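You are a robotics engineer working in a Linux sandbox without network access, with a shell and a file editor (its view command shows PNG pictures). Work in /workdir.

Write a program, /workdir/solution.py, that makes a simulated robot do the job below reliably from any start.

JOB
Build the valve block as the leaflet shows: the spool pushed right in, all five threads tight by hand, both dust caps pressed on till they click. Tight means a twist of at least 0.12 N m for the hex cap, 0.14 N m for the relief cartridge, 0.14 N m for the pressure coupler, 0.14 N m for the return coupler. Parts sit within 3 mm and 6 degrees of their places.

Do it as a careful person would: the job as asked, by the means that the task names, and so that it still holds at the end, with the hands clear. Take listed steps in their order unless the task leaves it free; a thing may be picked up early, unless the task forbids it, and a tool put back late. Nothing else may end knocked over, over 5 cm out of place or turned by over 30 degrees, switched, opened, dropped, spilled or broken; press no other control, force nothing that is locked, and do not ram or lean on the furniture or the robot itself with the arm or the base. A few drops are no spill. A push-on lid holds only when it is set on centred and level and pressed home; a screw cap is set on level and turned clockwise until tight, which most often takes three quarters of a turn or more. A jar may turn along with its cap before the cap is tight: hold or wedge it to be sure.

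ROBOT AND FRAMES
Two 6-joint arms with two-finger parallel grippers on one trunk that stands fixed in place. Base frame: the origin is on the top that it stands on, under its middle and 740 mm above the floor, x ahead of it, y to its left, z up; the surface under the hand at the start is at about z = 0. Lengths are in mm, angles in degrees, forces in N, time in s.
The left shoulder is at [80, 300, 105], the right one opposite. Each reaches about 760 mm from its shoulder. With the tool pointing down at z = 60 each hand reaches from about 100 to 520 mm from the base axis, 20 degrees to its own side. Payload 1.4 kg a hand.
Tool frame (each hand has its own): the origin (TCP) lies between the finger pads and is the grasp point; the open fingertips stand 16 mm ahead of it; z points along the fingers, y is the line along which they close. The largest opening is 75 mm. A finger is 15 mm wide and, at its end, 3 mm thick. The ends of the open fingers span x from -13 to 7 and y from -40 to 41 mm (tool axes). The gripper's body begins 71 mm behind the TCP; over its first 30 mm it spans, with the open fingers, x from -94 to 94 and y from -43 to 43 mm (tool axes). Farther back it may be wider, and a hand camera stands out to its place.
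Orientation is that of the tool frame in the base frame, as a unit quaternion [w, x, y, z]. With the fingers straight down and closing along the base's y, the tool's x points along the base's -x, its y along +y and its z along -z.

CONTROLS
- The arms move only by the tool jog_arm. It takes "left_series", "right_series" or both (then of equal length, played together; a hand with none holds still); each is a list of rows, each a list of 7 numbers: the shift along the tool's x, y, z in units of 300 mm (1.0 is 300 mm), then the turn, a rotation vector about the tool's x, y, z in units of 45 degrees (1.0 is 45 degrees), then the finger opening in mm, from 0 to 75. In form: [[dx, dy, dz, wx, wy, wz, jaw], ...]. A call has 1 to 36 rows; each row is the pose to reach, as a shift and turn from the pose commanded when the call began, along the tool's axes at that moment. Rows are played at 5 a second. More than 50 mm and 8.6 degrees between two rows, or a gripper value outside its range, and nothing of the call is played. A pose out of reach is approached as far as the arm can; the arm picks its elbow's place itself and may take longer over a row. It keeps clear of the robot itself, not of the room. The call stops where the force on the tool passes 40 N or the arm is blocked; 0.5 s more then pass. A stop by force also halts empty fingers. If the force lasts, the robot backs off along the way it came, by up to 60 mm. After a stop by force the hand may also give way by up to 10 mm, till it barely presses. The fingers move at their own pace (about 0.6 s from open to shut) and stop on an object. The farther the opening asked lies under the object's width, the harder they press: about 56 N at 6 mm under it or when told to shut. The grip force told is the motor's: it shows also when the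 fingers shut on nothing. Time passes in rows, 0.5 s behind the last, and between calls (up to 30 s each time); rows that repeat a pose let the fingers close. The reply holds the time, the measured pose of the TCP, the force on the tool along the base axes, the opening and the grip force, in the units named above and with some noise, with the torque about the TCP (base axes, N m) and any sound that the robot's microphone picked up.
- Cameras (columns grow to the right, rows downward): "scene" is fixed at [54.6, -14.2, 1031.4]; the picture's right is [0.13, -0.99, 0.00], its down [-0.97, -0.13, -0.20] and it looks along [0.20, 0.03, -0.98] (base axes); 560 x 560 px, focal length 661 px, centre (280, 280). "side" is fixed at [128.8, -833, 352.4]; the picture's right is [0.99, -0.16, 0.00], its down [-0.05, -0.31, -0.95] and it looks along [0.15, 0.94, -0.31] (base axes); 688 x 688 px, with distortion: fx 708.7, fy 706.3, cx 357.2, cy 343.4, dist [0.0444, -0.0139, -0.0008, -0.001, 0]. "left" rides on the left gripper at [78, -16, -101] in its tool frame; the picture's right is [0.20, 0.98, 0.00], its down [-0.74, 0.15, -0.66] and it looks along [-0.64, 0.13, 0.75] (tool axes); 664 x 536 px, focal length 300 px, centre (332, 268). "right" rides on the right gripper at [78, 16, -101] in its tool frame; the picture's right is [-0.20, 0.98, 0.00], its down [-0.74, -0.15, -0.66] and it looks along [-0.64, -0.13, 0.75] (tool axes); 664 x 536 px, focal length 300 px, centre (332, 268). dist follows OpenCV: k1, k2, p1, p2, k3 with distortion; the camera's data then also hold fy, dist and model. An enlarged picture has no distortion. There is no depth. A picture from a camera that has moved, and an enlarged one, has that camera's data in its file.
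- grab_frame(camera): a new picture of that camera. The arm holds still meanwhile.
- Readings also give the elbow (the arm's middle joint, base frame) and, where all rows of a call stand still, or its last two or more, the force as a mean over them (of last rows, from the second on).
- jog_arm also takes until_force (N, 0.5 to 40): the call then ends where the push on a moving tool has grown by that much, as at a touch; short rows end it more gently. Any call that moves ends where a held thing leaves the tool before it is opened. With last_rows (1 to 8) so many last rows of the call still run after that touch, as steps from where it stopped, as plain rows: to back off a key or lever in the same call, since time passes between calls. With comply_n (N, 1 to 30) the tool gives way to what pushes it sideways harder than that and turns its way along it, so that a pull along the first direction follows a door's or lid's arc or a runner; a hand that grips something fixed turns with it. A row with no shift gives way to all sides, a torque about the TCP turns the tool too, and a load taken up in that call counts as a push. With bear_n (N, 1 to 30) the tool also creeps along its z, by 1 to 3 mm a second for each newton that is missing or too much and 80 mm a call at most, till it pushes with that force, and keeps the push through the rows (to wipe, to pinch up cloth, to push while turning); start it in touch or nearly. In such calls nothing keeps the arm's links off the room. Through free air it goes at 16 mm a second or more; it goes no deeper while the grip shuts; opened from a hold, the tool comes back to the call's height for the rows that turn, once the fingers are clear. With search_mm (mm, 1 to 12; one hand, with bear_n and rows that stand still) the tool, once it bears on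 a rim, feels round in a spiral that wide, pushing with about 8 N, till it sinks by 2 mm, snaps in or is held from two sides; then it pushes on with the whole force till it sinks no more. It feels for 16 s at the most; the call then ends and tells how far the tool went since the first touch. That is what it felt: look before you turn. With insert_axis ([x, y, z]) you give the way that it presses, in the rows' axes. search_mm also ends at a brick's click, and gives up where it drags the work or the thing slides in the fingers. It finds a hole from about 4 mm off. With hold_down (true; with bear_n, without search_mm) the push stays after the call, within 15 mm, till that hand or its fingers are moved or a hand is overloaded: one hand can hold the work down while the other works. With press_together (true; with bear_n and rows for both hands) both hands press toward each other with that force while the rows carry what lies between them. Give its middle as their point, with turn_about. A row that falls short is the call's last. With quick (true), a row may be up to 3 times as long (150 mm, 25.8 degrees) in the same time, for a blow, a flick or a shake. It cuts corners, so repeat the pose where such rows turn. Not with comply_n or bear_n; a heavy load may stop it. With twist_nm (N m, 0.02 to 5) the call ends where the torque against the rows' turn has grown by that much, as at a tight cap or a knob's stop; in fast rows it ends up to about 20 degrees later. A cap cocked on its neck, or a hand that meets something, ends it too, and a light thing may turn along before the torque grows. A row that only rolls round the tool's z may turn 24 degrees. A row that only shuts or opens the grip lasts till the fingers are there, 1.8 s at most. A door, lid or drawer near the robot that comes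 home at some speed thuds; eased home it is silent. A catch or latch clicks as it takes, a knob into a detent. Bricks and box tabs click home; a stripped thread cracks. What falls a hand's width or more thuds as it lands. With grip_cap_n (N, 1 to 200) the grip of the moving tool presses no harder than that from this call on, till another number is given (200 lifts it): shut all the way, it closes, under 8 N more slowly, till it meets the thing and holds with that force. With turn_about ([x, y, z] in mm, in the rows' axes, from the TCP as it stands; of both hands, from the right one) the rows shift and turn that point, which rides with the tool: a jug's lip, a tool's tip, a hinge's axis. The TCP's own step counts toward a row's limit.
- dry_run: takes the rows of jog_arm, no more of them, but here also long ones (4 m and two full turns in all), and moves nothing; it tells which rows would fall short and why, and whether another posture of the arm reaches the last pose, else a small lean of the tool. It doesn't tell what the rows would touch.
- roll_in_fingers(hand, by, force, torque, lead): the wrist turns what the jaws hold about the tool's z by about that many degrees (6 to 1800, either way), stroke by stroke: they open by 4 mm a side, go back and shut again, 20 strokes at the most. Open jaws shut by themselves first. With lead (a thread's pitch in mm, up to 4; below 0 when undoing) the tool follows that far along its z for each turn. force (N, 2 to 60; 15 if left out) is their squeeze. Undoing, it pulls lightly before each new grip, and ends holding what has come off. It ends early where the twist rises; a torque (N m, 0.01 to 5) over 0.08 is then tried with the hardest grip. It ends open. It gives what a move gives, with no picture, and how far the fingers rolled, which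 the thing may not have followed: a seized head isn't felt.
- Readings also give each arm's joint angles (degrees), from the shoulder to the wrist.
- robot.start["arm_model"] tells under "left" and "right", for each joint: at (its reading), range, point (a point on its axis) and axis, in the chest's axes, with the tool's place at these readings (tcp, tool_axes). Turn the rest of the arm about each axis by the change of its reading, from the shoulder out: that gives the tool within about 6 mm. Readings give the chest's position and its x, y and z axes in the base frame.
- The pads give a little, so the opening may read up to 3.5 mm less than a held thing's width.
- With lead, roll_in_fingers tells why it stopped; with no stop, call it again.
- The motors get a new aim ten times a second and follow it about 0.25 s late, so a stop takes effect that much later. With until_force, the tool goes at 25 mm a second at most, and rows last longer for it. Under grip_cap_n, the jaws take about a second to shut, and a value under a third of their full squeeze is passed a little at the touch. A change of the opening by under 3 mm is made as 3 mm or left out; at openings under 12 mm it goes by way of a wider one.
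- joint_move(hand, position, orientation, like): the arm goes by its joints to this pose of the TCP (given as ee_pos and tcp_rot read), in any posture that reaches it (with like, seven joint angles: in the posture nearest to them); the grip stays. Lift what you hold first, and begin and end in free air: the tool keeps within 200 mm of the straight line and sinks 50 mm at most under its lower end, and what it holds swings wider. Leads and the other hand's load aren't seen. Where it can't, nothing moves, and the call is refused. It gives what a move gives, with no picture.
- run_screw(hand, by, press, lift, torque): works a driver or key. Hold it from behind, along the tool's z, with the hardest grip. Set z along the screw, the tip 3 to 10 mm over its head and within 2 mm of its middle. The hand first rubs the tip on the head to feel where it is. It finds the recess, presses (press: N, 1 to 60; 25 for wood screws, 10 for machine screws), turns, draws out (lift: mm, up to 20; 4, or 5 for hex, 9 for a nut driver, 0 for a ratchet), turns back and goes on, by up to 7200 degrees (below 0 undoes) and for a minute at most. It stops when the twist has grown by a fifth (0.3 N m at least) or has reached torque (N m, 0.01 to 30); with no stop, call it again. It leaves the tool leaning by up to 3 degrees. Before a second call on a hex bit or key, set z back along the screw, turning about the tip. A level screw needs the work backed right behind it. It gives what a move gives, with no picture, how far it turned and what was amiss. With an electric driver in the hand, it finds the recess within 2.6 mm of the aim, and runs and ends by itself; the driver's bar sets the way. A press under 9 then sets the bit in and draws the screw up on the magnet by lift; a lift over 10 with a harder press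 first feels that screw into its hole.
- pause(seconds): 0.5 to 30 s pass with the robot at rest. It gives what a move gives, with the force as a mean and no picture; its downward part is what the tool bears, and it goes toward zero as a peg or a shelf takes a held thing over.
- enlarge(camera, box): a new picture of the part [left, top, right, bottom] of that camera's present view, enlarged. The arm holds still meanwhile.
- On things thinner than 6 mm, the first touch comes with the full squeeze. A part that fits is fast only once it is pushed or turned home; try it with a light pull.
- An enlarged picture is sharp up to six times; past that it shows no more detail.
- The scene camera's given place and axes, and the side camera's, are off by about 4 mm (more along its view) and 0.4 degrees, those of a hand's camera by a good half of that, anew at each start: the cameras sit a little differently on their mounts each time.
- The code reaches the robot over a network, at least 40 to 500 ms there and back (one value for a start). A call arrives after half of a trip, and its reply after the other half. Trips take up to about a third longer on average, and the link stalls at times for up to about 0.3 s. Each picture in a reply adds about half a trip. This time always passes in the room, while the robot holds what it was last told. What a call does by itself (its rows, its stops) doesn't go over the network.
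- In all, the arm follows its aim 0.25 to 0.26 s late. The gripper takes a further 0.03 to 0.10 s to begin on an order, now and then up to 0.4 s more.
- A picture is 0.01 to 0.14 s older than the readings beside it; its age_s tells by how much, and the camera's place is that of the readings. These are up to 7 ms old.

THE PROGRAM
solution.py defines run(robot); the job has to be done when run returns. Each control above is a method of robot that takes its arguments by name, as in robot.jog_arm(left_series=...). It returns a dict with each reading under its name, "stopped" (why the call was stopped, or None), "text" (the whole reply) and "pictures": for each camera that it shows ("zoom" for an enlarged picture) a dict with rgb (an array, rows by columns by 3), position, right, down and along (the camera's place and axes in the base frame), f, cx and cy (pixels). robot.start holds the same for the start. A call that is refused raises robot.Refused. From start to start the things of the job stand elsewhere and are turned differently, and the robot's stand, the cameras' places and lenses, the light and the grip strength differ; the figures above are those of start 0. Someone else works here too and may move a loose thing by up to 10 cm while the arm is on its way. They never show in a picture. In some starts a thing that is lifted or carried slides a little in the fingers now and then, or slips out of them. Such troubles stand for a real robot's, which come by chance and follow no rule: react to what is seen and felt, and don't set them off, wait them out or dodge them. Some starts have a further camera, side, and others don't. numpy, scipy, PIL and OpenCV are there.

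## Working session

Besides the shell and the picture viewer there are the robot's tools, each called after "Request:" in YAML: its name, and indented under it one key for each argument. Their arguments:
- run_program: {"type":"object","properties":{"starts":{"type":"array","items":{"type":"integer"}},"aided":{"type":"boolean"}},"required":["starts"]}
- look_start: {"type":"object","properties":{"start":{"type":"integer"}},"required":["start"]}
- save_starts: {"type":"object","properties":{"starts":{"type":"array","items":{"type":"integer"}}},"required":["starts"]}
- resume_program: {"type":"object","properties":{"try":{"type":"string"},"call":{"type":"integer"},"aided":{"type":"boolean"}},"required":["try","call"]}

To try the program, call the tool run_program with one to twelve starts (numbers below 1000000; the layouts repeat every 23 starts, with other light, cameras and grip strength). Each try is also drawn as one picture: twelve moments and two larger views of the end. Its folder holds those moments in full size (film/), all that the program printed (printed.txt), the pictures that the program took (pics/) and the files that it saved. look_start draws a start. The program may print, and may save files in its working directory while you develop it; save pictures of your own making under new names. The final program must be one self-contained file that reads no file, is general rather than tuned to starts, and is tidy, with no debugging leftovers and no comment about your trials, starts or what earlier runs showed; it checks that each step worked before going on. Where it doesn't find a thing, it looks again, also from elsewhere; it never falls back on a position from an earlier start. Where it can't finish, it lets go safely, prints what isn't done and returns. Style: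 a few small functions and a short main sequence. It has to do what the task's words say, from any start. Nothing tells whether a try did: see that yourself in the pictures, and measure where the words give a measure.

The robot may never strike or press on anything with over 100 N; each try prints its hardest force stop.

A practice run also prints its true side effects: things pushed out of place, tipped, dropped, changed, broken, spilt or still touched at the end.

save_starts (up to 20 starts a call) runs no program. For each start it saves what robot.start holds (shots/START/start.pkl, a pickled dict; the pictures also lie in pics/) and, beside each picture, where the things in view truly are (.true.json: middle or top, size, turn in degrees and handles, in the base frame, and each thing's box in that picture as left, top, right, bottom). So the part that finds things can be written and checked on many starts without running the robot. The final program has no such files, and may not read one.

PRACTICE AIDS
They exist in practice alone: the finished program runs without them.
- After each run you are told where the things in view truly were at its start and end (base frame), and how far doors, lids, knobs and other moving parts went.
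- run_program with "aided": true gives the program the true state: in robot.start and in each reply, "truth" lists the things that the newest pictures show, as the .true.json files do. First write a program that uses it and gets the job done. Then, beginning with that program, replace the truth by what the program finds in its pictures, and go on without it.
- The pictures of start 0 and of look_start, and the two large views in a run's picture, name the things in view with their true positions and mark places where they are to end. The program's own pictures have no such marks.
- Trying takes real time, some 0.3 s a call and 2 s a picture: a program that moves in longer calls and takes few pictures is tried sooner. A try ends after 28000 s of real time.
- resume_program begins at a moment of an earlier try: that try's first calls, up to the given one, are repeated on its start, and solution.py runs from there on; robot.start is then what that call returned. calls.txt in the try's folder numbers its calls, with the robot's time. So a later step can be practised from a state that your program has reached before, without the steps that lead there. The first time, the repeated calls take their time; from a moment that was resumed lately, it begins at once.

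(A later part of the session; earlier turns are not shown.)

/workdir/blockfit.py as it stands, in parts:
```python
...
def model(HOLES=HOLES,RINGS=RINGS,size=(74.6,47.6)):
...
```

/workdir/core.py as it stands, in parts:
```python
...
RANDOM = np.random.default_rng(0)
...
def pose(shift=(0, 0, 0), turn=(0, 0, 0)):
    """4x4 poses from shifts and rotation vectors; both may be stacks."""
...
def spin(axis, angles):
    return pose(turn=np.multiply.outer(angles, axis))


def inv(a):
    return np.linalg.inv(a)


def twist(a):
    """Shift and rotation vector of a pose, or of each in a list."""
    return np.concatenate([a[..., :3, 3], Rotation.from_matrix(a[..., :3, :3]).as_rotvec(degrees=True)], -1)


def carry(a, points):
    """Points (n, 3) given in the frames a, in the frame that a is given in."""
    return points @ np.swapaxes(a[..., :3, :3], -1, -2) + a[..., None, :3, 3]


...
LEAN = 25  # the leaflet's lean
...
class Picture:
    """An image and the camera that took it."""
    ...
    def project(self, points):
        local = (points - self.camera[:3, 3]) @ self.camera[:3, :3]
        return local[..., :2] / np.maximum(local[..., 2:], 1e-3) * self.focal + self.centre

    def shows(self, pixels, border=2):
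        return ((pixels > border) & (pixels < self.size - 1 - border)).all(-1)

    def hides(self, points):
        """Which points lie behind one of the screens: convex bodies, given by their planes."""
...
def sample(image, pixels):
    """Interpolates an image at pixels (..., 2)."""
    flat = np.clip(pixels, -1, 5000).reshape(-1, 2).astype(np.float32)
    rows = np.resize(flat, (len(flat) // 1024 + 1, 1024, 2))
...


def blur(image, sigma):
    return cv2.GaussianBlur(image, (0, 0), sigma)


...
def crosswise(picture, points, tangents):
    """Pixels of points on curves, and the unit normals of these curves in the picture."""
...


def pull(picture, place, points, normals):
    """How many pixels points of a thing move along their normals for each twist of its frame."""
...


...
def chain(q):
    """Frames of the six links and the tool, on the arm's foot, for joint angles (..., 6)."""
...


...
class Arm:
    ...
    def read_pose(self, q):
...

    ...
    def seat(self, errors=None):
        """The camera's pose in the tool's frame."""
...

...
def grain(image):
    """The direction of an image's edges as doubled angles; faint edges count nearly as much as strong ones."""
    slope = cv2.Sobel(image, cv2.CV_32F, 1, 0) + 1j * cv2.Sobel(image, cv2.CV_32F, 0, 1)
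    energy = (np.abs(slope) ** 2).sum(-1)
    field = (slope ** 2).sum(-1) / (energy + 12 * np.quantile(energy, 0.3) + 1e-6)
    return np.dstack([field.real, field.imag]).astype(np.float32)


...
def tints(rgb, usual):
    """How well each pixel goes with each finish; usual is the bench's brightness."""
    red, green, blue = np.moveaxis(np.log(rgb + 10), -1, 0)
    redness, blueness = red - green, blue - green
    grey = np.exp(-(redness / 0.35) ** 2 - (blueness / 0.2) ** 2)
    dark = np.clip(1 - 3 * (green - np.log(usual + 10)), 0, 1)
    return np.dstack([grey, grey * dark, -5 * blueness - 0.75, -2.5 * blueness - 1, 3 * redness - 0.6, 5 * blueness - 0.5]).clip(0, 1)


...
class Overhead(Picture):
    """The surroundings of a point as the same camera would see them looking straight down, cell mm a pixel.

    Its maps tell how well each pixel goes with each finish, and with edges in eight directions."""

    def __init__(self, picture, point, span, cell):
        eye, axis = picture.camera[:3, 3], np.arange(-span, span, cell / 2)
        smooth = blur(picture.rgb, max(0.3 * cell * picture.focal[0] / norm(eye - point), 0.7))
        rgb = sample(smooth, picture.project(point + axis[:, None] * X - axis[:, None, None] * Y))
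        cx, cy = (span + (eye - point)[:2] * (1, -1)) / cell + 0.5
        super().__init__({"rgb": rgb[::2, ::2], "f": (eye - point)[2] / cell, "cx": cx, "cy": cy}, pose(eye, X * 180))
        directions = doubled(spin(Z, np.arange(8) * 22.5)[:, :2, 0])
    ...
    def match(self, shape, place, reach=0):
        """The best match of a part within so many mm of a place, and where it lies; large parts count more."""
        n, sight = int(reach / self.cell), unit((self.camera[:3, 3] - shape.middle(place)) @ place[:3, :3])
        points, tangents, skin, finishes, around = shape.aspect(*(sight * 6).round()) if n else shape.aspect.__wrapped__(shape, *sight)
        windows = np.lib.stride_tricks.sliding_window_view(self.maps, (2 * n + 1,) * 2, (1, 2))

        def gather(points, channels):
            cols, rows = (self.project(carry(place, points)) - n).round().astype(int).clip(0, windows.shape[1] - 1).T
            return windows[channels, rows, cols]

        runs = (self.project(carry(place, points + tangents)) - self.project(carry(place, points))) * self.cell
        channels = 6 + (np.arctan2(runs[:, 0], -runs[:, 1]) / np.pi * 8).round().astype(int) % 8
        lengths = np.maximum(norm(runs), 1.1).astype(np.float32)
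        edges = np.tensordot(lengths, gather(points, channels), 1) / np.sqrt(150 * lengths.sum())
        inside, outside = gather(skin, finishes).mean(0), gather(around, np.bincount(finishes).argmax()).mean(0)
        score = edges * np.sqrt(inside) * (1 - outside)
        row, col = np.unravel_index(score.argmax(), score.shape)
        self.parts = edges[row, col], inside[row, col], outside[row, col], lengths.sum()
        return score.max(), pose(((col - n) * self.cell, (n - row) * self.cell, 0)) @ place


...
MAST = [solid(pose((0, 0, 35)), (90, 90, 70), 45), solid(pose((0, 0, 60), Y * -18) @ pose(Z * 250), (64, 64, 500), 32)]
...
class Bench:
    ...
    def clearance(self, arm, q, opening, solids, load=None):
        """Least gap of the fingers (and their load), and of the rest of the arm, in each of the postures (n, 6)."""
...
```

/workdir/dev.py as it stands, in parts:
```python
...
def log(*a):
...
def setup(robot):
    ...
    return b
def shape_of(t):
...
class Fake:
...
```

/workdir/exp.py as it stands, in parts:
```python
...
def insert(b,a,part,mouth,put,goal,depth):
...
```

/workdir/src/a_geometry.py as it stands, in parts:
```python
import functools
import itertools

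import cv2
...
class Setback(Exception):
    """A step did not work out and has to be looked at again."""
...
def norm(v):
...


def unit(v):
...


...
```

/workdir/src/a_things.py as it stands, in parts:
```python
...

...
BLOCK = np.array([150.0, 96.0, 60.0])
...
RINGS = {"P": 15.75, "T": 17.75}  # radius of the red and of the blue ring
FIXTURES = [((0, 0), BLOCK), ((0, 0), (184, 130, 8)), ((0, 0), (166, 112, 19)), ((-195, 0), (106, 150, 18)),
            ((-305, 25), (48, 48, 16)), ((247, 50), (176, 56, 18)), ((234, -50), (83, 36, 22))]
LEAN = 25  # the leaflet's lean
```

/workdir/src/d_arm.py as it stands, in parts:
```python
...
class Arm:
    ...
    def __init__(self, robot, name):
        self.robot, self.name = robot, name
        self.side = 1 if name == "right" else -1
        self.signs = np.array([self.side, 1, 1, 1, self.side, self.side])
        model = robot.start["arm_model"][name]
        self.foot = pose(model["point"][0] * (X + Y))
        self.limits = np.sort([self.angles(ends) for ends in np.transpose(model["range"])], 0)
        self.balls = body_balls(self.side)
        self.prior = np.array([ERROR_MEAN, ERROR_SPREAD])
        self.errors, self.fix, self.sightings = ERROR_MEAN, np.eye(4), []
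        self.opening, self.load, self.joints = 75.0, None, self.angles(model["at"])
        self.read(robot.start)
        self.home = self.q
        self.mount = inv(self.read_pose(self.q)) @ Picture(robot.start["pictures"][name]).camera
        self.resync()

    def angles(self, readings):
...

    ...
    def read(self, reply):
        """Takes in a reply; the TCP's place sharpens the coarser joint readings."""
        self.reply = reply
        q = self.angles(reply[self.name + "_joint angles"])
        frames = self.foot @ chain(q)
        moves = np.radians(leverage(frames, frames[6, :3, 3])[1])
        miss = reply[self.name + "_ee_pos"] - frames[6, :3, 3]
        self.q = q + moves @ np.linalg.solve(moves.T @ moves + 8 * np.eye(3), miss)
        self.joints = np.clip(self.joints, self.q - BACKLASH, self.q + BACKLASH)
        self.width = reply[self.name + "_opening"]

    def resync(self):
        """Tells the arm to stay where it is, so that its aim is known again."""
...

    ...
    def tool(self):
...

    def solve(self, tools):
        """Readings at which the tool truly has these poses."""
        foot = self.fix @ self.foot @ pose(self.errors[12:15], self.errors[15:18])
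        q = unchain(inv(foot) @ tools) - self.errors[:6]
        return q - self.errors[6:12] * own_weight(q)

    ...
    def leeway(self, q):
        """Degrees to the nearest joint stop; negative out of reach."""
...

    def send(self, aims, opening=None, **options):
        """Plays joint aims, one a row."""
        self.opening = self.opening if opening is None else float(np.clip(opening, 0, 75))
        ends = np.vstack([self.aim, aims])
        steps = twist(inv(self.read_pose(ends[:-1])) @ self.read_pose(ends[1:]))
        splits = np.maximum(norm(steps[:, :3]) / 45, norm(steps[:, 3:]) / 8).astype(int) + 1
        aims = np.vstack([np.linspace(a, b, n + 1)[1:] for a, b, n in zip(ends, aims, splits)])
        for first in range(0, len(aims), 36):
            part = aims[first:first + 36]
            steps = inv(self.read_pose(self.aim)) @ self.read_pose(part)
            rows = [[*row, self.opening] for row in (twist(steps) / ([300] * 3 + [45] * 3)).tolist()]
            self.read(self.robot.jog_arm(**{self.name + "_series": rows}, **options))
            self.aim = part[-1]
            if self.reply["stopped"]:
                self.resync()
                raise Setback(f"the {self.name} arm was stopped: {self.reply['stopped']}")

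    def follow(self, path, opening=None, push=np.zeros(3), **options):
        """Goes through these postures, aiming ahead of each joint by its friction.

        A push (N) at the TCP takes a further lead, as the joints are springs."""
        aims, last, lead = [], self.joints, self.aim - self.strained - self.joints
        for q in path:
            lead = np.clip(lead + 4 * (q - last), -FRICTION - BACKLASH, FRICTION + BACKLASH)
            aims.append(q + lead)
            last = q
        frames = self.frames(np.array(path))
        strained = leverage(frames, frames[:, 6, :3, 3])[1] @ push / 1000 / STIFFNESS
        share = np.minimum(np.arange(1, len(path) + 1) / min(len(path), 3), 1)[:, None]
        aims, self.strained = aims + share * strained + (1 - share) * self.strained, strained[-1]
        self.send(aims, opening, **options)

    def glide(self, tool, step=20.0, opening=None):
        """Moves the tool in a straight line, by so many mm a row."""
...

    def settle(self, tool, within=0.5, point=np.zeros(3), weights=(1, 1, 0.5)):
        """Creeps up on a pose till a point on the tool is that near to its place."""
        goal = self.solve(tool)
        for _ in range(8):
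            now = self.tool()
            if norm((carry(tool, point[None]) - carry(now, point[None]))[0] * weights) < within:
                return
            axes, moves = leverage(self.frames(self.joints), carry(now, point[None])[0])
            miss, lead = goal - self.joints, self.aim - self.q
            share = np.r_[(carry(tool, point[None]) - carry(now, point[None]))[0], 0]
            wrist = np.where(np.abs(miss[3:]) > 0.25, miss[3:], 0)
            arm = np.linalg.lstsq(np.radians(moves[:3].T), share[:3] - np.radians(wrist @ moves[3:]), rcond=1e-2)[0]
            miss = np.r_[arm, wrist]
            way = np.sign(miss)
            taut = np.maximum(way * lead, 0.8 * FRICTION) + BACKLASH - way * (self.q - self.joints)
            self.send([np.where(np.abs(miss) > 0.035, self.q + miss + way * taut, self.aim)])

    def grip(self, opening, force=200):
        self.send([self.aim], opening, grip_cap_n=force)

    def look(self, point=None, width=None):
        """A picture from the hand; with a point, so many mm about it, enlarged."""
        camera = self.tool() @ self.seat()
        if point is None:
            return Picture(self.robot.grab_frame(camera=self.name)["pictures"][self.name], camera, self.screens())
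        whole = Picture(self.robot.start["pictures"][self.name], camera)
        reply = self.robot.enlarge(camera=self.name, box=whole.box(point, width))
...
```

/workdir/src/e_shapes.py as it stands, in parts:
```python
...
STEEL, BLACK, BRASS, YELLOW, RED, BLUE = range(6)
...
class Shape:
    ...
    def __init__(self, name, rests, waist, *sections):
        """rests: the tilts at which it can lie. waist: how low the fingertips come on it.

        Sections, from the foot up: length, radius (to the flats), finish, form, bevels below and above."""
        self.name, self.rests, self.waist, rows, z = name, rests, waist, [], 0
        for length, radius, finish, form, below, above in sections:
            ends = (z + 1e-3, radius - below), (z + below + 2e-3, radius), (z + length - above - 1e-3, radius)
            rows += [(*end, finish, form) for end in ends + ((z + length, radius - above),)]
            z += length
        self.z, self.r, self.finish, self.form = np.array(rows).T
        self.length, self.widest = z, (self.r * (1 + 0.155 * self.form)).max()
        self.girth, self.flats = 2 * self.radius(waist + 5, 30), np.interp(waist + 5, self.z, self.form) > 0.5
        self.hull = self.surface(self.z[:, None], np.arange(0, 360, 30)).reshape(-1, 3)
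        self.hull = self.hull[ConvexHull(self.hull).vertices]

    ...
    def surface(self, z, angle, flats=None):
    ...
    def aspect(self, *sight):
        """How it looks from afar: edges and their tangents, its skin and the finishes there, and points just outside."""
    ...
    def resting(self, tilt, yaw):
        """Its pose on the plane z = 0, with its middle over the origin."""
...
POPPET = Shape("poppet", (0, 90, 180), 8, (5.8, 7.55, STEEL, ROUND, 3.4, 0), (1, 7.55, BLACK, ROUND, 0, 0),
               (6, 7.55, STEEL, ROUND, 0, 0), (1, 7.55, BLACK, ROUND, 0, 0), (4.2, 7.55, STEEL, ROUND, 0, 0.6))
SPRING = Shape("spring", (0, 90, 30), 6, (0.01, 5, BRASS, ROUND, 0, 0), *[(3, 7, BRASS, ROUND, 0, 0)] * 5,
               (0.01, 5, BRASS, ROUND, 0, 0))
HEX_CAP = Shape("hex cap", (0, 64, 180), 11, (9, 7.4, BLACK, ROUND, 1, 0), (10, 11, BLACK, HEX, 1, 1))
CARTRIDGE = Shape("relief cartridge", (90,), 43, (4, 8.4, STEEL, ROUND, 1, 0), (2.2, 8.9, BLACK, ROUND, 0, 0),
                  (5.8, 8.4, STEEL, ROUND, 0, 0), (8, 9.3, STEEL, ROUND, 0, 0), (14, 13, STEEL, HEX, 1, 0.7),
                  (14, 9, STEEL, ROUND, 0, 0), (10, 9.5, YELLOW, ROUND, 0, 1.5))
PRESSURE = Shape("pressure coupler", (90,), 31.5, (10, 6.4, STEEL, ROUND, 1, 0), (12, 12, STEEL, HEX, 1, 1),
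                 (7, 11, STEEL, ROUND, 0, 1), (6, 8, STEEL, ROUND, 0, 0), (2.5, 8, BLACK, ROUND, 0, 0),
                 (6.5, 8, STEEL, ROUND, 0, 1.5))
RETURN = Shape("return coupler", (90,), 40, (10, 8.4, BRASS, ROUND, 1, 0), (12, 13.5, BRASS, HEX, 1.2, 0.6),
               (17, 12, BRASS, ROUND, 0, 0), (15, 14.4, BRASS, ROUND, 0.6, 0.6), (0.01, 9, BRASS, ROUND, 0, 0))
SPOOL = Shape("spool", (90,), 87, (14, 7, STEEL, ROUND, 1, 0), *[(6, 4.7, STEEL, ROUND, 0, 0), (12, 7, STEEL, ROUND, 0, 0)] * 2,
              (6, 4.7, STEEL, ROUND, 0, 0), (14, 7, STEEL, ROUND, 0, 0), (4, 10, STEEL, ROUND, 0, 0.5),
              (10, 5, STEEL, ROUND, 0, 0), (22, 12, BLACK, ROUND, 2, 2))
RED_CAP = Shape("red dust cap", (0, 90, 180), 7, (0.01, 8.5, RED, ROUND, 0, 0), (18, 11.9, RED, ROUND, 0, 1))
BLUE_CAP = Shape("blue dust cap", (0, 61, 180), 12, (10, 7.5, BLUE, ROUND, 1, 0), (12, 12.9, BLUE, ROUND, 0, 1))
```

```bash
cd /workdir && cat > tmp/x1.py <<'E'
import sys; sys.path.insert(0,'/workdir')
from dev import *
for n in range(23):
    b=setup(Fake(n));t=twist(inv(b.block)@b.leaflet);s=b.robot.start['pictures']
    print(n,twist(b.block)[[0,1,5]].round(),t[[0,1,5]].round(),[ (inv(b.leaflet)@np.r_[s[c]['position'],1])[:3].round().tolist() for c in ('scene','side')])
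E
python3 tmp/x1.py
```

```text
0 [275.  30. -90.] [ 53. 230.  18.] [[-147.0, -426.0, 1031.0], [654.0, -608.0, 352.0]]
1 [275.  30. -90.] [ 38. 206.  -8.] [[-39.0, -592.0, 1054.0], [863.0, -59.0, 470.0]]
2 [275.  80. -90.] [-37. 200.  -1.] [[555.0, -603.0, 834.0], [903.0, -163.0, 371.0]]
3 [275.  30. -90.] [-44. 219.   3.] [[134.0, -527.0, 990.0], [803.0, -463.0, 464.0]]
4 [225.  80. -90.] [ 53. 173.   1.] [[-102.0, -468.0, 1097.0], [-926.0, -482.0, 489.0]]
5 [275. -70. -90.] [-123.  200.   -5.] [[76.0, -591.0, 997.0], [-746.0, -205.0, 319.0]]
6 [ 275. -270.  -90.] [ -3. 170.  -3.] [[-699.0, -683.0, 918.0], [1053.0, -981.0, 387.0]]
7 [275. -70. -90.] [-111.  162.    5.] [[-46.0, -583.0, 1001.0], [-770.0, -97.0, 426.0]]
8 [275. -70. -90.] [ 86. 186.  11.] [[-342.0, -291.0, 1049.0], [676.0, -466.0, 345.0]]
9 [275. -70. -90.] [-51. 229.  -1.] [[493.0, -666.0, 866.0], [-789.0, -207.0, 488.0]]
10 [275.  30. -90.] [-52. 180.  10.] [[144.0, -601.0, 1071.0], [-808.0, -464.0, 538.0]]
11 [275. -70. -90.] [-12. 214.   0.] [[-147.0, -507.0, 1049.0], [865.0, -108.0, 332.0]]
12 [275.  30. -90.] [ 13. 202.   1.] [[-866.0, -481.0, 499.0], [-1357.0, -1220.0, 544.0]]
13 [275.  30. -90.] [ 60. 211.  -6.] [[-17.0, -528.0, 999.0], [766.0, -173.0, 387.0]]
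14 [275.  80. -90.] [-69. 219.   5.] [[86.0, -325.0, 1067.0], [606.0, -819.0, 550.0]]
15 [520.  25.   0.] [-24. 220.  -6.] [[-48.0, -718.0, 1326.0], [-767.0, -501.0, 524.0]]
16 [225. 180. -90.] [-66. 204.  -4.] [[349.0, -129.0, 1497.0], [-626.0, -882.0, 486.0]]
17 [275.  30. -90.] [-81. 207.   3.] [[-783.0, -105.0, 520.0], [999.0, -989.0, 645.0]]
18 [ 275. -170.  -90.] [  2. 207.   6.] [[-267.0, 6.0, 1130.0], [1150.0, -587.0, 485.0]]
19 [225.  80. -90.] [ 17. 160. -15.] [[-864.0, -454.0, 332.0], [1021.0, -904.0, 716.0]]
20 [275. 130. -90.] [-21. 212.   4.] [[487.0, -809.0, 835.0], [-854.0, -319.0, 500.0]]
21 [225. -20. -90.] [ 46. 209.  -6.] [[243.0, -405.0, 1010.0], [-336.0, 438.0, 541.0]]
22 [275.  80. -90.] [-45. 219.   1.] [[946.0, -230.0, 336.0], [-754.0, -714.0, 336.0]]
```

```bash
cd /workdir && cat > tmp/x2.py <<'E'
import sys; sys.path.insert(0,'/workdir')
from dev import *
LEAFLET=np.array([420,292])
def spot_leaflet(pictures, block):
    """Finds the foot of the leaflet, which stands behind the block: a bright sheet with darker things around it."""
    share = np.linspace(-0.47, 0.47, 20)[:, None]
    sides = [(out / 2 + share * along + Z / 2, out) for out, along in ((X, Z), (-X, Z), (Z, X), (-Z, X))]
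    best, spread = np.array([0, 200, 0]), np.array([80, 40, 10])
    images = [blur(np.log(p.rgb[..., 0] + 20), 1.0) for p in pictures]
    for count, band in (12000, 12), (3000, 8), (1500, 5), (1500, 4):
        tries = best + spread * RANDOM.normal(size=(count, 3))
        feet = block @ pose(tries * (X + Y), tries * Z)
        faces, score = feet @ spin(X, -LEAN), 0
        for picture, image in zip(pictures, images):
            pixels = [picture.project(carry(faces, np.vstack([rim * (420, 0, 292) + way * band * out for rim, out in sides]))) for way in (-1, 1)]
            facing = (inv(faces) @ picture.camera[:, 3])[:, 1] < -80
            contrast = np.clip(sample(image, pixels[0]) - sample(image, pixels[1]), -0.4, 0.4)
            score = score + facing * (contrast * picture.shows(pixels[1])).mean(1)
        best, spread = tries[score.argmax()], spread / 3
    return feet[score.argmax()], score.max()
for n in range(40):
    b=setup(Fake(n));s=b.robot.start['pictures'];t0=time.time();out=[]
    for cams in (['scene','side'],['scene'],['scene','left','right']):
        f,sc=spot_leaflet([Picture(s[c]) for c in cams],b.block);out.append((twist(inv(b.leaflet)@f)[[0,1,5]].round().astype(int).tolist(),round(float(sc),2)))
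    print(n,round(time.time()-t0,1),out)
E
python3 tmp/x2.py
```

```text
0 1.7 [([1, 1, 0], 0.39), ([0, 1, 0], 0.27), ([-1, 5, 0], 0.3)]
1 1.5 [([2, 4, 1], 0.31), ([2, 2, 1], 0.27), ([1, 4, 0], 0.37)]
2 1.6 [([-3, 0, 0], 0.2), ([-4, -1, 0], 0.18), ([-2, 0, 0], 0.29)]
3 1.5 [([-1, 8, 0], 0.37), ([-1, 14, 0], 0.24), ([0, 11, 1], 0.31)]
4 1.5 [([0, 7, 0], 0.38), ([1, 3, 1], 0.31), ([0, 0, 0], 0.37)]
5 1.5 [([-2, 6, 1], 0.34), ([-3, 6, 0], 0.29), ([-3, 7, 0], 0.35)]
6 1.6 [([-11, 9, -4], 0.24), ([-13, -8, -1], 0.19), ([-9, -3, 0], 0.29)]
7 1.9 [([1, 0, 0], 0.34), ([4, 2, 1], 0.29), ([3, 8, 0], 0.34)]
8 1.5 [([-10, 2, 1], 0.24), ([-10, 2, 1], 0.22), ([-11, 2, 1], 0.25)]
9 1.7 [([-14, 12, 0], 0.16), ([-11, 7, 2], 0.14), ([-11, 0, -1], 0.26)]
10 1.6 [([1, 9, 1], 0.37), ([-2, 13, 0], 0.24), ([1, 11, 1], 0.29)]
11 2.0 [([7, 3, 0], 0.37), ([6, -4, 1], 0.31), ([2, -4, -1], 0.37)]
12 1.7 [([15, 14, 2], 0.19), ([18, 14, 2], 0.13), ([21, 16, 2], 0.2)]
13 1.5 [([5, 4, -1], 0.29), ([4, 8, -1], 0.28), ([-7, 7, -6], 0.23)]
14 1.6 [([4, 4, 0], 0.25), ([5, 3, 0], 0.22), ([3, 4, 0], 0.24)]
15 1.5 [([10, 6, 1], 0.37), ([9, 2, 0], 0.27), ([10, 4, 1], 0.33)]
16 1.7 [([16, 14, 4], 0.27), ([23, -8, 1], 0.18), ([16, 4, 2], 0.21)]
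17 1.5 [([5, 9, 0], 0.19), ([-14, 8, 1], 0.09), ([-3, 9, 0], 0.15)]
18 2.0 [([-7, -1, 0], 0.34), ([-7, -3, 1], 0.27), ([-7, -2, 1], 0.3)]
19 2.1 [([0, 7, -1], 0.28), ([101, 26, 9], 0.09), ([31, 15, 0], 0.21)]
20 1.9 [([-25, 12, 1], 0.17), ([16, 8, 1], 0.16), ([12, 5, -1], 0.21)]
21 1.7 [([6, -4, 0], 0.21), ([6, -4, 0], 0.21), ([5, -3, 0], 0.22)]
22 1.5 [([85, -9, 18], 0.13), ([-7, -152, -4], 0.09), ([-7, 10, 3], 0.11)]
23 2.0 [([-4, 4, -1], 0.35), ([31, -10, -16], 0.12), ([-15, 5, 2], 0.15)]
24 1.4 [([1, 5, 1], 0.28), ([0, 4, 1], 0.29), ([1, 3, 1], 0.41)]
25 1.5 [([14, 9, 1], 0.13), ([51, -67, -29], 0.05), ([123, -2, -1], 0.1)]
26 1.9 [([-16, 4, 0], 0.16), ([5, 3, 0], 0.1), ([-5, 1, -2], 0.16)]
27 1.9 [([6, 2, -1], 0.36), ([9, -5, 1], 0.28), ([10, -4, 1], 0.36)]
28 1.4 [([3, 0, 0], 0.39), ([3, 0, 0], 0.22), ([4, 0, 0], 0.29)]
29 1.5 [([8, 9, 2], 0.29), ([-178, 7, 0], 0.12), ([-9, 4, 0], 0.16)]
30 1.6 [([25, 5, 8], 0.14), ([191, -72, -8], 0.07), ([223, 6, 3], 0.11)]
31 1.6 [([-3, 5, 2], 0.32), ([-3, 6, 2], 0.19), ([-7, 2, -1], 0.23)]
32 2.1 [([0, -2, 1], 0.18), ([119, -110, 2], 0.07), ([136, -25, -9], 0.09)]
33 2.0 [([-3, 0, 0], 0.28), ([137, -119, -12], 0.12), ([66, -122, -6], 0.12)]
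34 2.0 [([-1, 4, 1], 0.39), ([-3, 6, 0], 0.24), ([-1, 6, 0], 0.27)]
35 1.6 [([2, -2, 0], 0.39), ([2, -1, 0], 0.26), ([1, -2, 0], 0.32)]
36 1.9 [([-2, 1, 0], 0.29), ([-2, -14, 0], 0.28), ([3, -9, 2], 0.29)]
37 1.4 [([-8, 6, 0], 0.29), ([-3, 6, 0], 0.18), ([-8, 10, -3], 0.26)]
38 1.5 [([-2, 6, 0], 0.25), ([7, 10, 1], 0.17), ([12, 5, 3], 0.24)]
39 1.5 [([11, 6, 1], 0.26), ([12, 6, 1], 0.16), ([11, 5, 1], 0.23)]
```

```bash
cd /workdir && rm -f tmp/o.png; python3 - <<'E'
import cv2,numpy as np
ims=[cv2.resize(cv2.imread(f'shots/{n}/pics/000_scene.png'),(420,420),interpolation=cv2.INTER_AREA) for n in (22,23,25,29,30,32,33,19)]
cv2.imwrite('tmp/o.png',np.vstack([np.hstack(ims[:4]),np.hstack(ims[4:])]))
E
```

```text
(no output)
```

View /workdir/tmp/o.png

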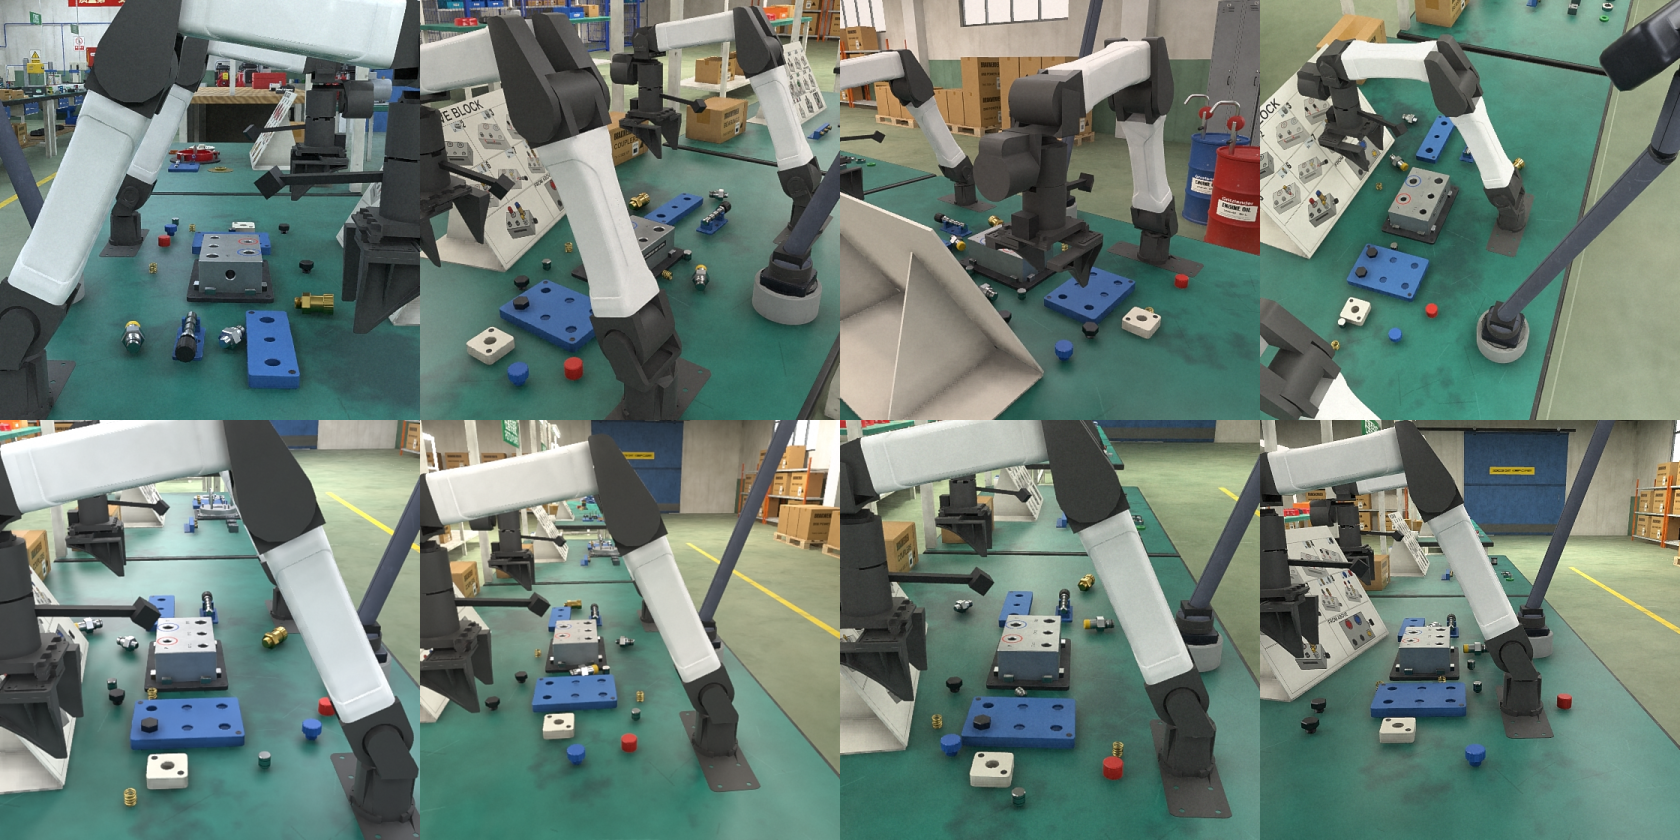

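```bash
cd /workdir && rm -f tmp/o.png; python3 - <<'E'
import cv2,numpy as np
from dev import *
ims=[cv2.resize(cv2.imread(f'shots/{n}/pics/000_{c}.png'),(560,560),interpolation=cv2.INTER_AREA) for n,c in ((15,'scene'),(15,'side'),(38,'side'))]
cv2.imwrite('tmp/o.png',np.hstack(ims))
for n in (15,38,6,16):
    b=setup(Fake(n));s=b.robot.start;print(n,s['left_ee_pos'],s['right_ee_pos'],twist(b.leaflet),twist(b.block))
a=b.arms[0];q=np.array([-a.side * 25, -15, 85, 75, 0, 0.]);print(a.read_pose(q), (a.read_pose(q)@a.seat()))
E
```

```text
15 [388.0, 220.4, 115.4] [397.2, -296.0, 124.9] [495.91 245.03   0.     0.     0.    -6.  ] [520.  25.   0.   0.   0.   0.]
38 [388.2, 220.4, 115.4] [397.1, -296.0, 124.9] [495.91 245.03   0.     0.     0.    -6.  ] [520.  25.   0.   0.   0.   0.]
6 [396.9, 296.0, 115.5] [396.5, -295.6, 121.3] [ 444.63 -266.95    0.     -0.     -0.    -93.  ] [ 275. -270.    0.    0.    0.  -90.]
16 [396.7, 295.8, 109.5] [397.7, -295.9, 119.9] [428.74 245.73   0.    -0.    -0.   -94.  ] [225. 180.   0.   0.   0. -90.]
[[ -0.74  -0.42   0.52 298.31]
 [ -0.35   0.91   0.24 411.13]
 [ -0.57   0.    -0.82 278.19]
 [  0.     0.     0.     1.  ]] [[ -0.56   0.14   0.81 194.37]
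 [  0.82   0.23   0.53 345.1 ]
 [ -0.12   0.96  -0.25 315.8 ]
 [  0.     0.     0.     1.  ]]
```

View /workdir/tmp/o.png

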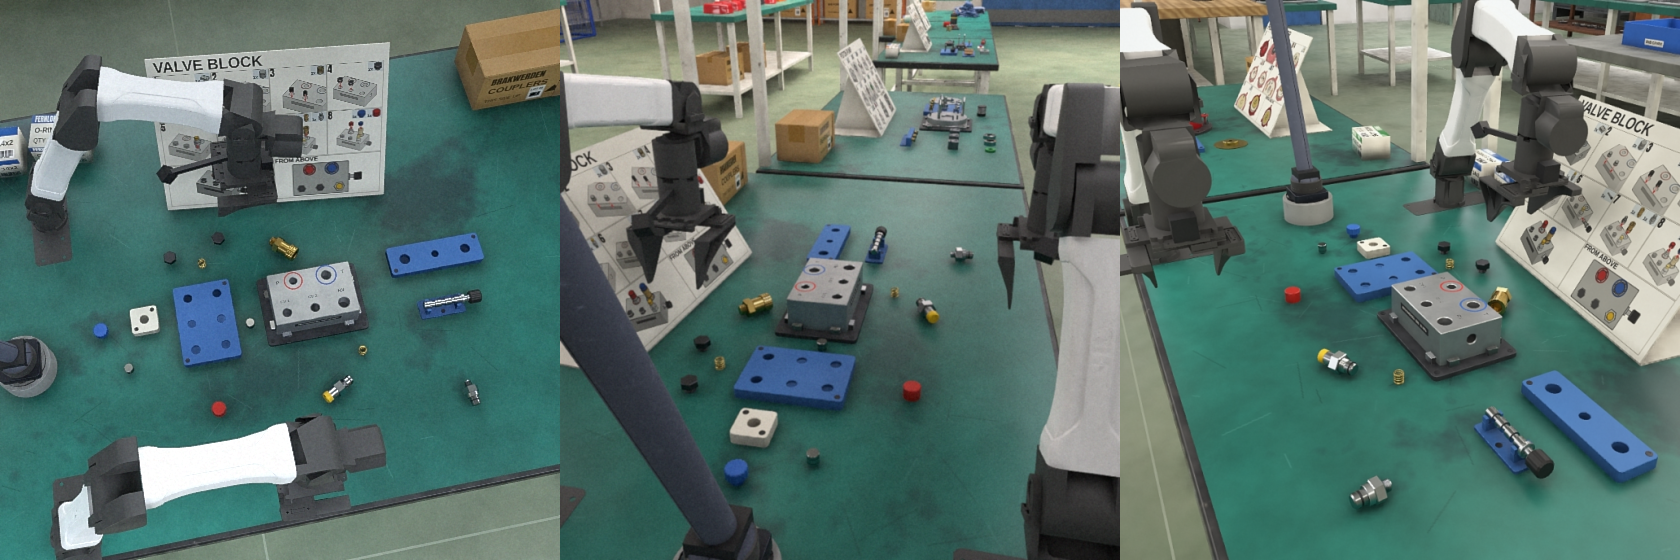

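```bash
cd /workdir && python3 - <<'E'
from dev import *
import collections
D=collections.defaultdict(list)
for n in range(23):
    b=setup(Fake(n))
    for t in b.robot.start['truth']:
        if not shape_of(t) and t['name'] not in('valve block','leaflet'): D[t['name'],tuple(t['size'])].append(carry(inv(b.block),np.array([t['centre']]))[0][:2].round().astype(int).tolist())
for k,v in D.items(): print(k,v)
a=b.arms[0];print(a.limits,b.arms[1].limits)
for q in ([0,-15,85,75,0,0],[0,-35,75,85,0,0],[0,-40,85,85,0,0],[0,-45,80,90,0,0],[0,-30,70,88,0,0]):
    q=np.array(q,float);f=chain(q);print(q,f[6,:3,3],f[6,:3,2],f[2,:3,3],b.clearance(a,q[None],75,MAST))
E
```

```text
('seal box', (110.0, 75.0, 60.0)) [[-415, 428], [-415, 428], [-415, 428], [-415, 428], [-415, 428], [-415, 428], [-550, 420], [-550, 420], [-415, 428], [-550, 420], [-415, 428], [-550, 420], [-415, 428], [-550, 420], [-415, 428], [-415, 428], [-550, 420], [-415, 428], [-415, 428], [-415, 428], [-415, 428], [-415, 428], [-415, 428], [-550, 420], [-550, 420], [-415, 428], [-415, 428], [-415, 428], [-415, 428], [-415, 428]]
('carton', (200.0, 130.0, 110.0)) [[510, 420], [510, 420], [510, 420], [510, 420], [510, 420], [510, 420], [510, 420], [510, 420], [510, 420], [510, 420], [510, 420], [510, 420], [510, 420], [510, 420], [510, 420]]
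('clip box', (110.0, 75.0, 60.0)) [[-870, 270]]
[[-173.  -88.    2.  -88.  -88. -118.]
 [ 148.  118.  175.   88.   88.  118.]] [[-148.  -88.    2.  -88.  -88. -118.]
 [ 173.  118.  175.   88.   88.  118.]]
[  0. -15.  85.  75.   0.   0.] [262.95   0.   278.19] [ 0.57  0.   -0.82] [-48.35   0.   359.9 ] (array([259.6]), array([94.3]))
[  0. -35.  75.  85.   0.   0.] [151.39   0.   373.59] [ 0.82  0.   -0.57] [-131.48    0.    321.14] (array([319.24]), array([76.1]))
[  0. -40.  85.  85.   0.   0.] [136.6    0.   334.71] [ 0.77  0.   -0.64] [-149.76    0.    307.11] (array([303.3]), array([66.77]))
[  0. -45.  80.  90.   0.   0.] [ 95.97   0.   352.84] [ 0.82  0.   -0.57] [-166.75    0.    291.55] (array([278.68]), array([58.42]))
[  0. -30.  70.  88.   0.   0.] [161.48   0.   377.23] [ 0.79  0.   -0.62] [-112.05    0.    333.52] (array([328.8]), array([72.74]))
```

```bash
cd /workdir && cp -r src src_old && python3 - <<'E'
import re
def sub(path,a,b):
    s=open(path).read();assert s.count(a)==1,(path,a,s.count(a));open(path,'w').write(s.replace(a,b))
sub('src/a_geometry.py','import functools\nimport itertools\n','import collections\nimport contextlib\nimport functools\nimport itertools\n')
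sub('src/a_things.py','''FIXTURES = [((0, 0), BLOCK), ((0, 0), (184, 130, 8)), ((0, 0), (166, 112, 19)), ((-195, 0), (106, 150, 18)),
            ((-305, 25), (48, 48, 16)), ((247, 50), (176, 56, 18)), ((234, -50), (83, 36, 22))]
LEAN = 25  # the leaflet's lean
''','''# The block, its nest, the racks and the spool's cradle: middle, size, and the level at which a part rests there.
FIXTURES = [((0, 0), BLOCK, 60), ((0, 0), (184, 130, 8), 8), ((0, 0), (166, 112, 19), 8), ((-195, 0), (106, 150, 18), 9),
            ((-305, 25), (48, 48, 16), 16), ((247, 50), (176, 56, 18), 18), ((234, -50), (83, 36, 22), 11)]
STORES = (0, 450), (1400, 220, 115)  # the cartons at the back
LEAFLET, LEAN = np.array([420, 0, 292]), spin(X, -25)
''')
# arm
sub('src/d_arm.py','''        self.opening, self.load, self.joints = 75.0, None, self.angles(model["at"])
        self.read(robot.start)
        self.home = self.q
''','''        self.part, self.hold = None, None  # what it holds, and that part's pose in the tool's frame
        self.opening, self.joints, self.clicked = 75.0, self.angles(model["at"]), False
        self.read(robot.start)
''')
sub('src/d_arm.py','''        self.width = reply[self.name + "_opening"]
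''','''        self.width = reply[self.name + "_opening"]
        self.clicked |= any("heard" in line and "snap" in line for line in reply["text"].splitlines())
''')
sub('src/d_arm.py','''    def solve(self, tools):''','''    def load(self):
        """Points on the part that it holds, in the tool's frame."""
        return carry(self.hold, self.part.shape.hull[::3]) if self.part else np.zeros((0, 3))

    def solve(self, tools):''')
sub('src/d_arm.py','''        """Plays joint aims, one a row."""
''','''        """Plays joint aims, one a row. Tells whether twist_nm ended them; any other stop is a setback."""
''')
sub('src/d_arm.py','''            self.aim = part[-1]
            if self.reply["stopped"]:
                self.resync()
                raise Setback(f"the {self.name} arm was stopped: {self.reply['stopped']}")
''','''            self.aim, stop = part[-1], self.reply["stopped"]
            if stop or "heard" in self.reply["text"]: log("    stop:", stop, [l for l in self.reply["text"].splitlines() if "heard" in l]) #dbg
            if stop:
                self.resync()
                if "twist_nm" in options:
                    return True
                raise Setback(f"the {self.name} arm was stopped: {stop}")
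        return False
''')
sub('src/d_arm.py','''        A push (N) at the TCP takes a further lead, as the joints are springs."""
        aims, last, lead''','''        A push (N) at the TCP, or a load, takes a further lead, as the joints are springs."""
        push = push + (self.part.shape.weight * Z if self.part else 0)
        aims, last, lead''')
sub('src/d_arm.py','''        self.send(aims, opening, **options)

    def glide''','''        return self.send(aims, opening, **options)

    def glide''')
sub('src/d_arm.py','''    def settle(self''','''    def rise(self, height=35.0):
        """Goes straight up, by that much or as far as it can."""
        path = self.solve(pose(np.arange(1, height // 5 + 1)[:, None] * 5 * Z) @ self.tool())
        self.follow([self.joints, *path[np.minimum.accumulate(self.leeway(path)) > 0]])

    def settle(self''')
sub('src/d_arm.py','''        self.send([self.aim], opening, grip_cap_n=force)
''','''        self.send([self.aim], opening, grip_cap_n=force)

    def let_go(self, opening):
        """Eases off, then opens the fingers."""
        self.follow([self.joints])
        self.part = None
        self.grip(opening)
''')
sub('src/e_shapes.py','''        self.hull = self.surface(''','''        self.weight = 1.9e-4 * np.diff(self.z) @ self.r[1:] ** 2 if self.finish.max() < RED else 0
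        self.hull = self.surface(''')
s=open('src/f_block.py').read()
s=s.rstrip('\n')+'''


def spot_leaflet(pictures, block):
    """Finds the foot of the leaflet behind the block: a bright sheet with darker things around it."""
    share = np.linspace(-0.47, 0.47, 20)[:, None]
    sides = [((out / 2 + share * along + Z / 2) * LEAFLET, out) for out, along in ((X, Z), (-X, Z), (Z, X), (-Z, X))]
    best, spread = np.array([0, 200, 0]), np.array([80, 40, 10])
    for count, band in (12000, 12), (3000, 8), (1500, 5), (1500, 4):
        tries = best + spread * RANDOM.normal(size=(count, 3))
        feet, score = block @ pose(tries * (X + Y), tries * Z), 0
        for picture in pictures:
            image = blur(np.log(picture.rgb[..., 0] + 20), 1.5)
            inner, outer = (picture.project(carry(feet @ LEAN, np.vstack([rim + way * out for rim, out in sides])))
                            for way in (-band, band))
            score += ((sample(image, inner) - sample(image, outer)).clip(-0.4, 0.4) * picture.shows(outer)).mean(1)
        best, spread = tries[score.argmax()], spread / 3
    log("leaflet", best, score.max()) #dbg
    return feet[score.argmax()]


'''
open('src/f_block.py','w').write(s)
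E
cat > src/g_parts.py <<'E'
# ---------------------------------------------------------------- seeing the parts

def grain(image):
    """The direction of an image's edges as doubled angles; faint edges count nearly as much as strong ones."""
    slope = cv2.Sobel(image, cv2.CV_32F, 1, 0) + 1j * cv2.Sobel(image, cv2.CV_32F, 0, 1)
    energy = (np.abs(slope) ** 2).sum(-1)
    field = (slope ** 2).sum(-1) / (energy + 12 * np.quantile(energy, 0.3) + 1e-6)
    return np.dstack([field.real, field.imag]).astype(np.float32)


def doubled(normals):
    return np.stack([normals[..., 0] ** 2 - normals[..., 1] ** 2, 2 * normals[..., 0] * normals[..., 1]], -1)


def outline(picture, shape, place):
    """Points and tangents, in its own frame, of a part's edges that show in a picture."""
    points, tangents = shape.edges((inv(place) @ picture.camera)[:3, 3])
    shown = picture.shows(picture.project(carry(place, points))) & ~picture.hides(carry(place, points))
    return points[shown], tangents[shown]


def agreement(picture, field, places, points, tangents):
    """How well (0 to 1) a part's edges at these places run with a picture's grain."""
    turned = tangents @ np.swapaxes(places[..., :3, :3], -1, -2)
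    pixels, across = crosswise(picture, carry(places, points), turned)
    return np.maximum((sample(field, pixels) * doubled(across)).sum(-1), 0) @ norm(tangents) / max(norm(tangents).sum(), 40)


def fit_part(picture, shape, guess, spread, axes=np.eye(4), wide=False):
    """Fits a part's pose to a picture. spread: how far its middle may be off, as a twist in these axes.

    A wide fit starts from the best of many guesses. Returns the pose, and how well its edges are met."""
    middle, prior = pose(shape.middle(guess), twist(axes)[3:]), np.array(spread, float) ** -2
    scale = picture.focal[0] / norm(middle[:3, 3] - picture.camera[:3, 3])
    image = blur(np.sqrt(picture.rgb), max(0.1 * scale, 0.8))
    field, steps = grain(image), np.linspace(-2, 2, 41)

    def refine(frame, inner):
        for reach in np.geomspace(1.5, 0.3, 6):
            place = frame @ inner
            points, tangents = outline(picture, shape, place)
            pixels, across = crosswise(picture, carry(place, points), tangents @ place[:3, :3].T)
            lines = pixels[:, None] + reach * scale * steps[:, None] * across[:, None]
            change = norm(sample(image, lines + across[:, None]) - sample(image, lines - across[:, None]))
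            crest = np.pad((change[:, 1:-1] >= change[:, 2:]) & (change[:, 1:-1] >= change[:, :-2]), ((0, 0), (1, 1)))
            merit = crest * change ** 2 / (change ** 2 + 0.3 ** 2) * np.exp(-steps ** 2 / 2)
            slopes, misses = pull(picture, frame, carry(inner, points), across) / scale, reach * steps[merit.argmax(1)]
            step = np.zeros(6)
            for _ in range(5):
                weights = merit.max(1) / ((reach / 3) ** 2 + (misses - slopes @ step) ** 2) / 15
                step = np.linalg.solve(slopes.T * weights @ slopes + np.diag(prior),
                                       slopes.T @ (weights * misses) - prior * twist(inv(middle) @ frame))
            frame = frame @ pose(step[:3], step[3:])
        met = agreement(picture, field, frame @ inner, *outline(picture, shape, frame @ inner))
        return met - 0.003 * prior @ twist(inv(middle) @ frame) ** 2, frame @ inner

    fits = []
    for roll in (0, 20, 40) if wide and shape.form.any() else (0,):
        inner = inv(middle) @ guess @ spin(Z, roll)
        fits.append(refine(middle, inner))
        if wide:
            tries = RANDOM.normal(0, spread, (2000, 6))
            frames = middle @ pose(tries[:, :3], tries[:, 3:])
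            edges = (some[::2] for some in outline(picture, shape, middle @ inner))
            merits = agreement(picture, blur(field, 0.3 * scale), frames @ inner, *edges)
            fits += [refine(frame, inner) for frame in frames[np.argsort(-merits)[:2]]]
    return max(fits, key=lambda fit: fit[0])[::-1]


def tints(rgb, usual):
    """How well each pixel goes with each finish; usual is the bench's brightness."""
    red, green, blue = np.moveaxis(np.log(rgb + 10), -1, 0)
    redness, blueness = red - green, blue - green
    grey = np.exp(-(redness / 0.35) ** 2 - (blueness / 0.2) ** 2)
    dark = np.clip(1 - 3 * (green - np.log(usual + 10)), 0, 1)
    return np.dstack([grey, grey * dark, -5 * blueness - 0.75, -2.5 * blueness - 1, 3 * redness - 0.6, 5 * blueness - 0.5]).clip(0, 1)


class Overhead(Picture):
    """The surroundings of a point as the same camera would see them looking straight down, cell mm a pixel.

    Its maps tell how well each pixel goes with each finish, and with edges in eight directions."""

    def __init__(self, picture, point, span, cell):
        eye, axis = picture.camera[:3, 3], np.arange(-span, span, cell / 2)
        smooth = blur(picture.rgb, max(0.3 * cell * picture.focal[0] / norm(eye - point), 0.7))
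        rgb = sample(smooth, picture.project(point + axis[:, None] * X - axis[:, None, None] * Y))
        cx, cy = (span + (eye - point)[:2] * (1, -1)) / cell + 0.5
        super().__init__({"rgb": rgb[::2, ::2], "f": (eye - point)[2] / cell, "cx": cx, "cy": cy}, pose(eye, X * 180))
        edges = grain(np.sqrt(rgb)) @ doubled(spin(Z, np.arange(8) * 22.5)[:, :2, 0]).T
        maps = np.dstack([tints(rgb, np.median(picture.rgb[::8, ::8, 1])), np.maximum(edges, 0.35 * edges)])
        self.maps, self.cell = np.moveaxis(blur(maps.astype(np.float32), 0.8)[::2, ::2], -1, 0).copy(), cell

    def match(self, shape, place, reach=0):
        """The best match of a part within so many mm of a place, and where it lies; large parts count more."""
        n, sight = int(reach / self.cell), unit((self.camera[:3, 3] - shape.middle(place)) @ place[:3, :3])
        points, tangents, skin, finishes, around = shape.aspect(*(sight * (6 if n else 500)).round())
        windows = np.lib.stride_tricks.sliding_window_view(self.maps, (2 * n + 1,) * 2, (1, 2))

        def gather(points, channels):
            cols, rows = (self.project(carry(place, points)) - n).round().astype(int).clip(0, windows.shape[1] - 1).T
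            return windows[channels, rows, cols]

        runs = (self.project(carry(place, points + tangents)) - self.project(carry(place, points))) * self.cell
        channels = 6 + (np.arctan2(runs[:, 0], -runs[:, 1]) / np.pi * 8).round().astype(int) % 8
        lengths = np.maximum(norm(runs), 1.1).astype(np.float32)
        edges = np.tensordot(lengths, gather(points, channels), 1) / np.sqrt(150 * lengths.sum())
        inside, outside = gather(skin, finishes).mean(0), gather(around, np.bincount(finishes).argmax()).mean(0)
        score = edges * inside * (1 - outside) * (0.9 if place[2, 2] < -0.9 or 0.8 < place[2, 2] < 0.93 else 1)
        row, col = np.unravel_index(score.argmax(), score.shape)
        return score.max(), pose(((col - n) * self.cell, (n - row) * self.cell, 0)) @ place


def guess_parts(picture, shapes, point, reach, cell):
    """Ways in which one of these shapes may rest near a point, the likeliest first."""
    plan, guesses = Overhead(picture, point + 10 * Z, reach + 60, cell), []
    for shape in shapes:
        if plan.maps[int(shape.finish.max())].max() > 0.4:
            for tilt in shape.rests:
                for yaw in np.arange(0, 360 if tilt % 180 else 60 if shape.flats else 1, 10 * cell):
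                    guesses.append(Part(shape, *plan.match(shape, pose(point) @ shape.resting(tilt, yaw), reach)[::-1]))
    return sorted(guesses, key=lambda part: -part.score)


def recognise(picture, point):
    """The part that a close picture shows at a point of its support."""
    rivals, fine = [], Overhead(picture, point + 10 * Z, 75, 0.5)
    for part in guess_parts(picture, SHAPES, point, 16, 1):
        alike = [other.place[:3, 2] @ part.place[:3, 2] for other in rivals if other.shape is part.shape]
        if len(rivals) < 8 and len(alike) < 4 and max(alike, default=0) < 0.9:
            rivals.append(part)
    for part in rivals:
        part.place = fit_part(picture, part.shape, part.place, (2, 2, 2, 4, 4, 6))[0]
        part.score = fine.match(part.shape, part.place)[0]
    log("    rivals", [(p.shape.name[:4], int(np.degrees(np.arccos(p.place[2, 2]))), round(float(p.score), 2)) for p in sorted(rivals, key=lambda p: -p.score)[:4]]) #dbg
    return max(rivals, key=lambda part: part.score)


E
python3 - <<'E'
s=open('/workdir/src/e_shapes.py').read().rstrip('\n')
s+='''
SHAPES = POPPET, SPRING, HEX_CAP, CARTRIDGE, PRESSURE, RETURN, SPOOL, RED_CAP, BLUE_CAP


class Part:
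    """A part as it was last seen, and how surely it was known."""

    def __init__(self, shape, place, score):
        self.shape, self.place, self.score, self.fitted = shape, place, score, False

    def middle(self):
        return self.shape.middle(self.place)

    def solid(self):
        radius, length = self.shape.widest, self.shape.length
        return solid(self.place @ pose(length / 2 * Z), (2 * radius, 2 * radius, length), radius)


'''
open('/workdir/src/e_shapes.py','w').write(s)
E
```

```text
(no output)
```

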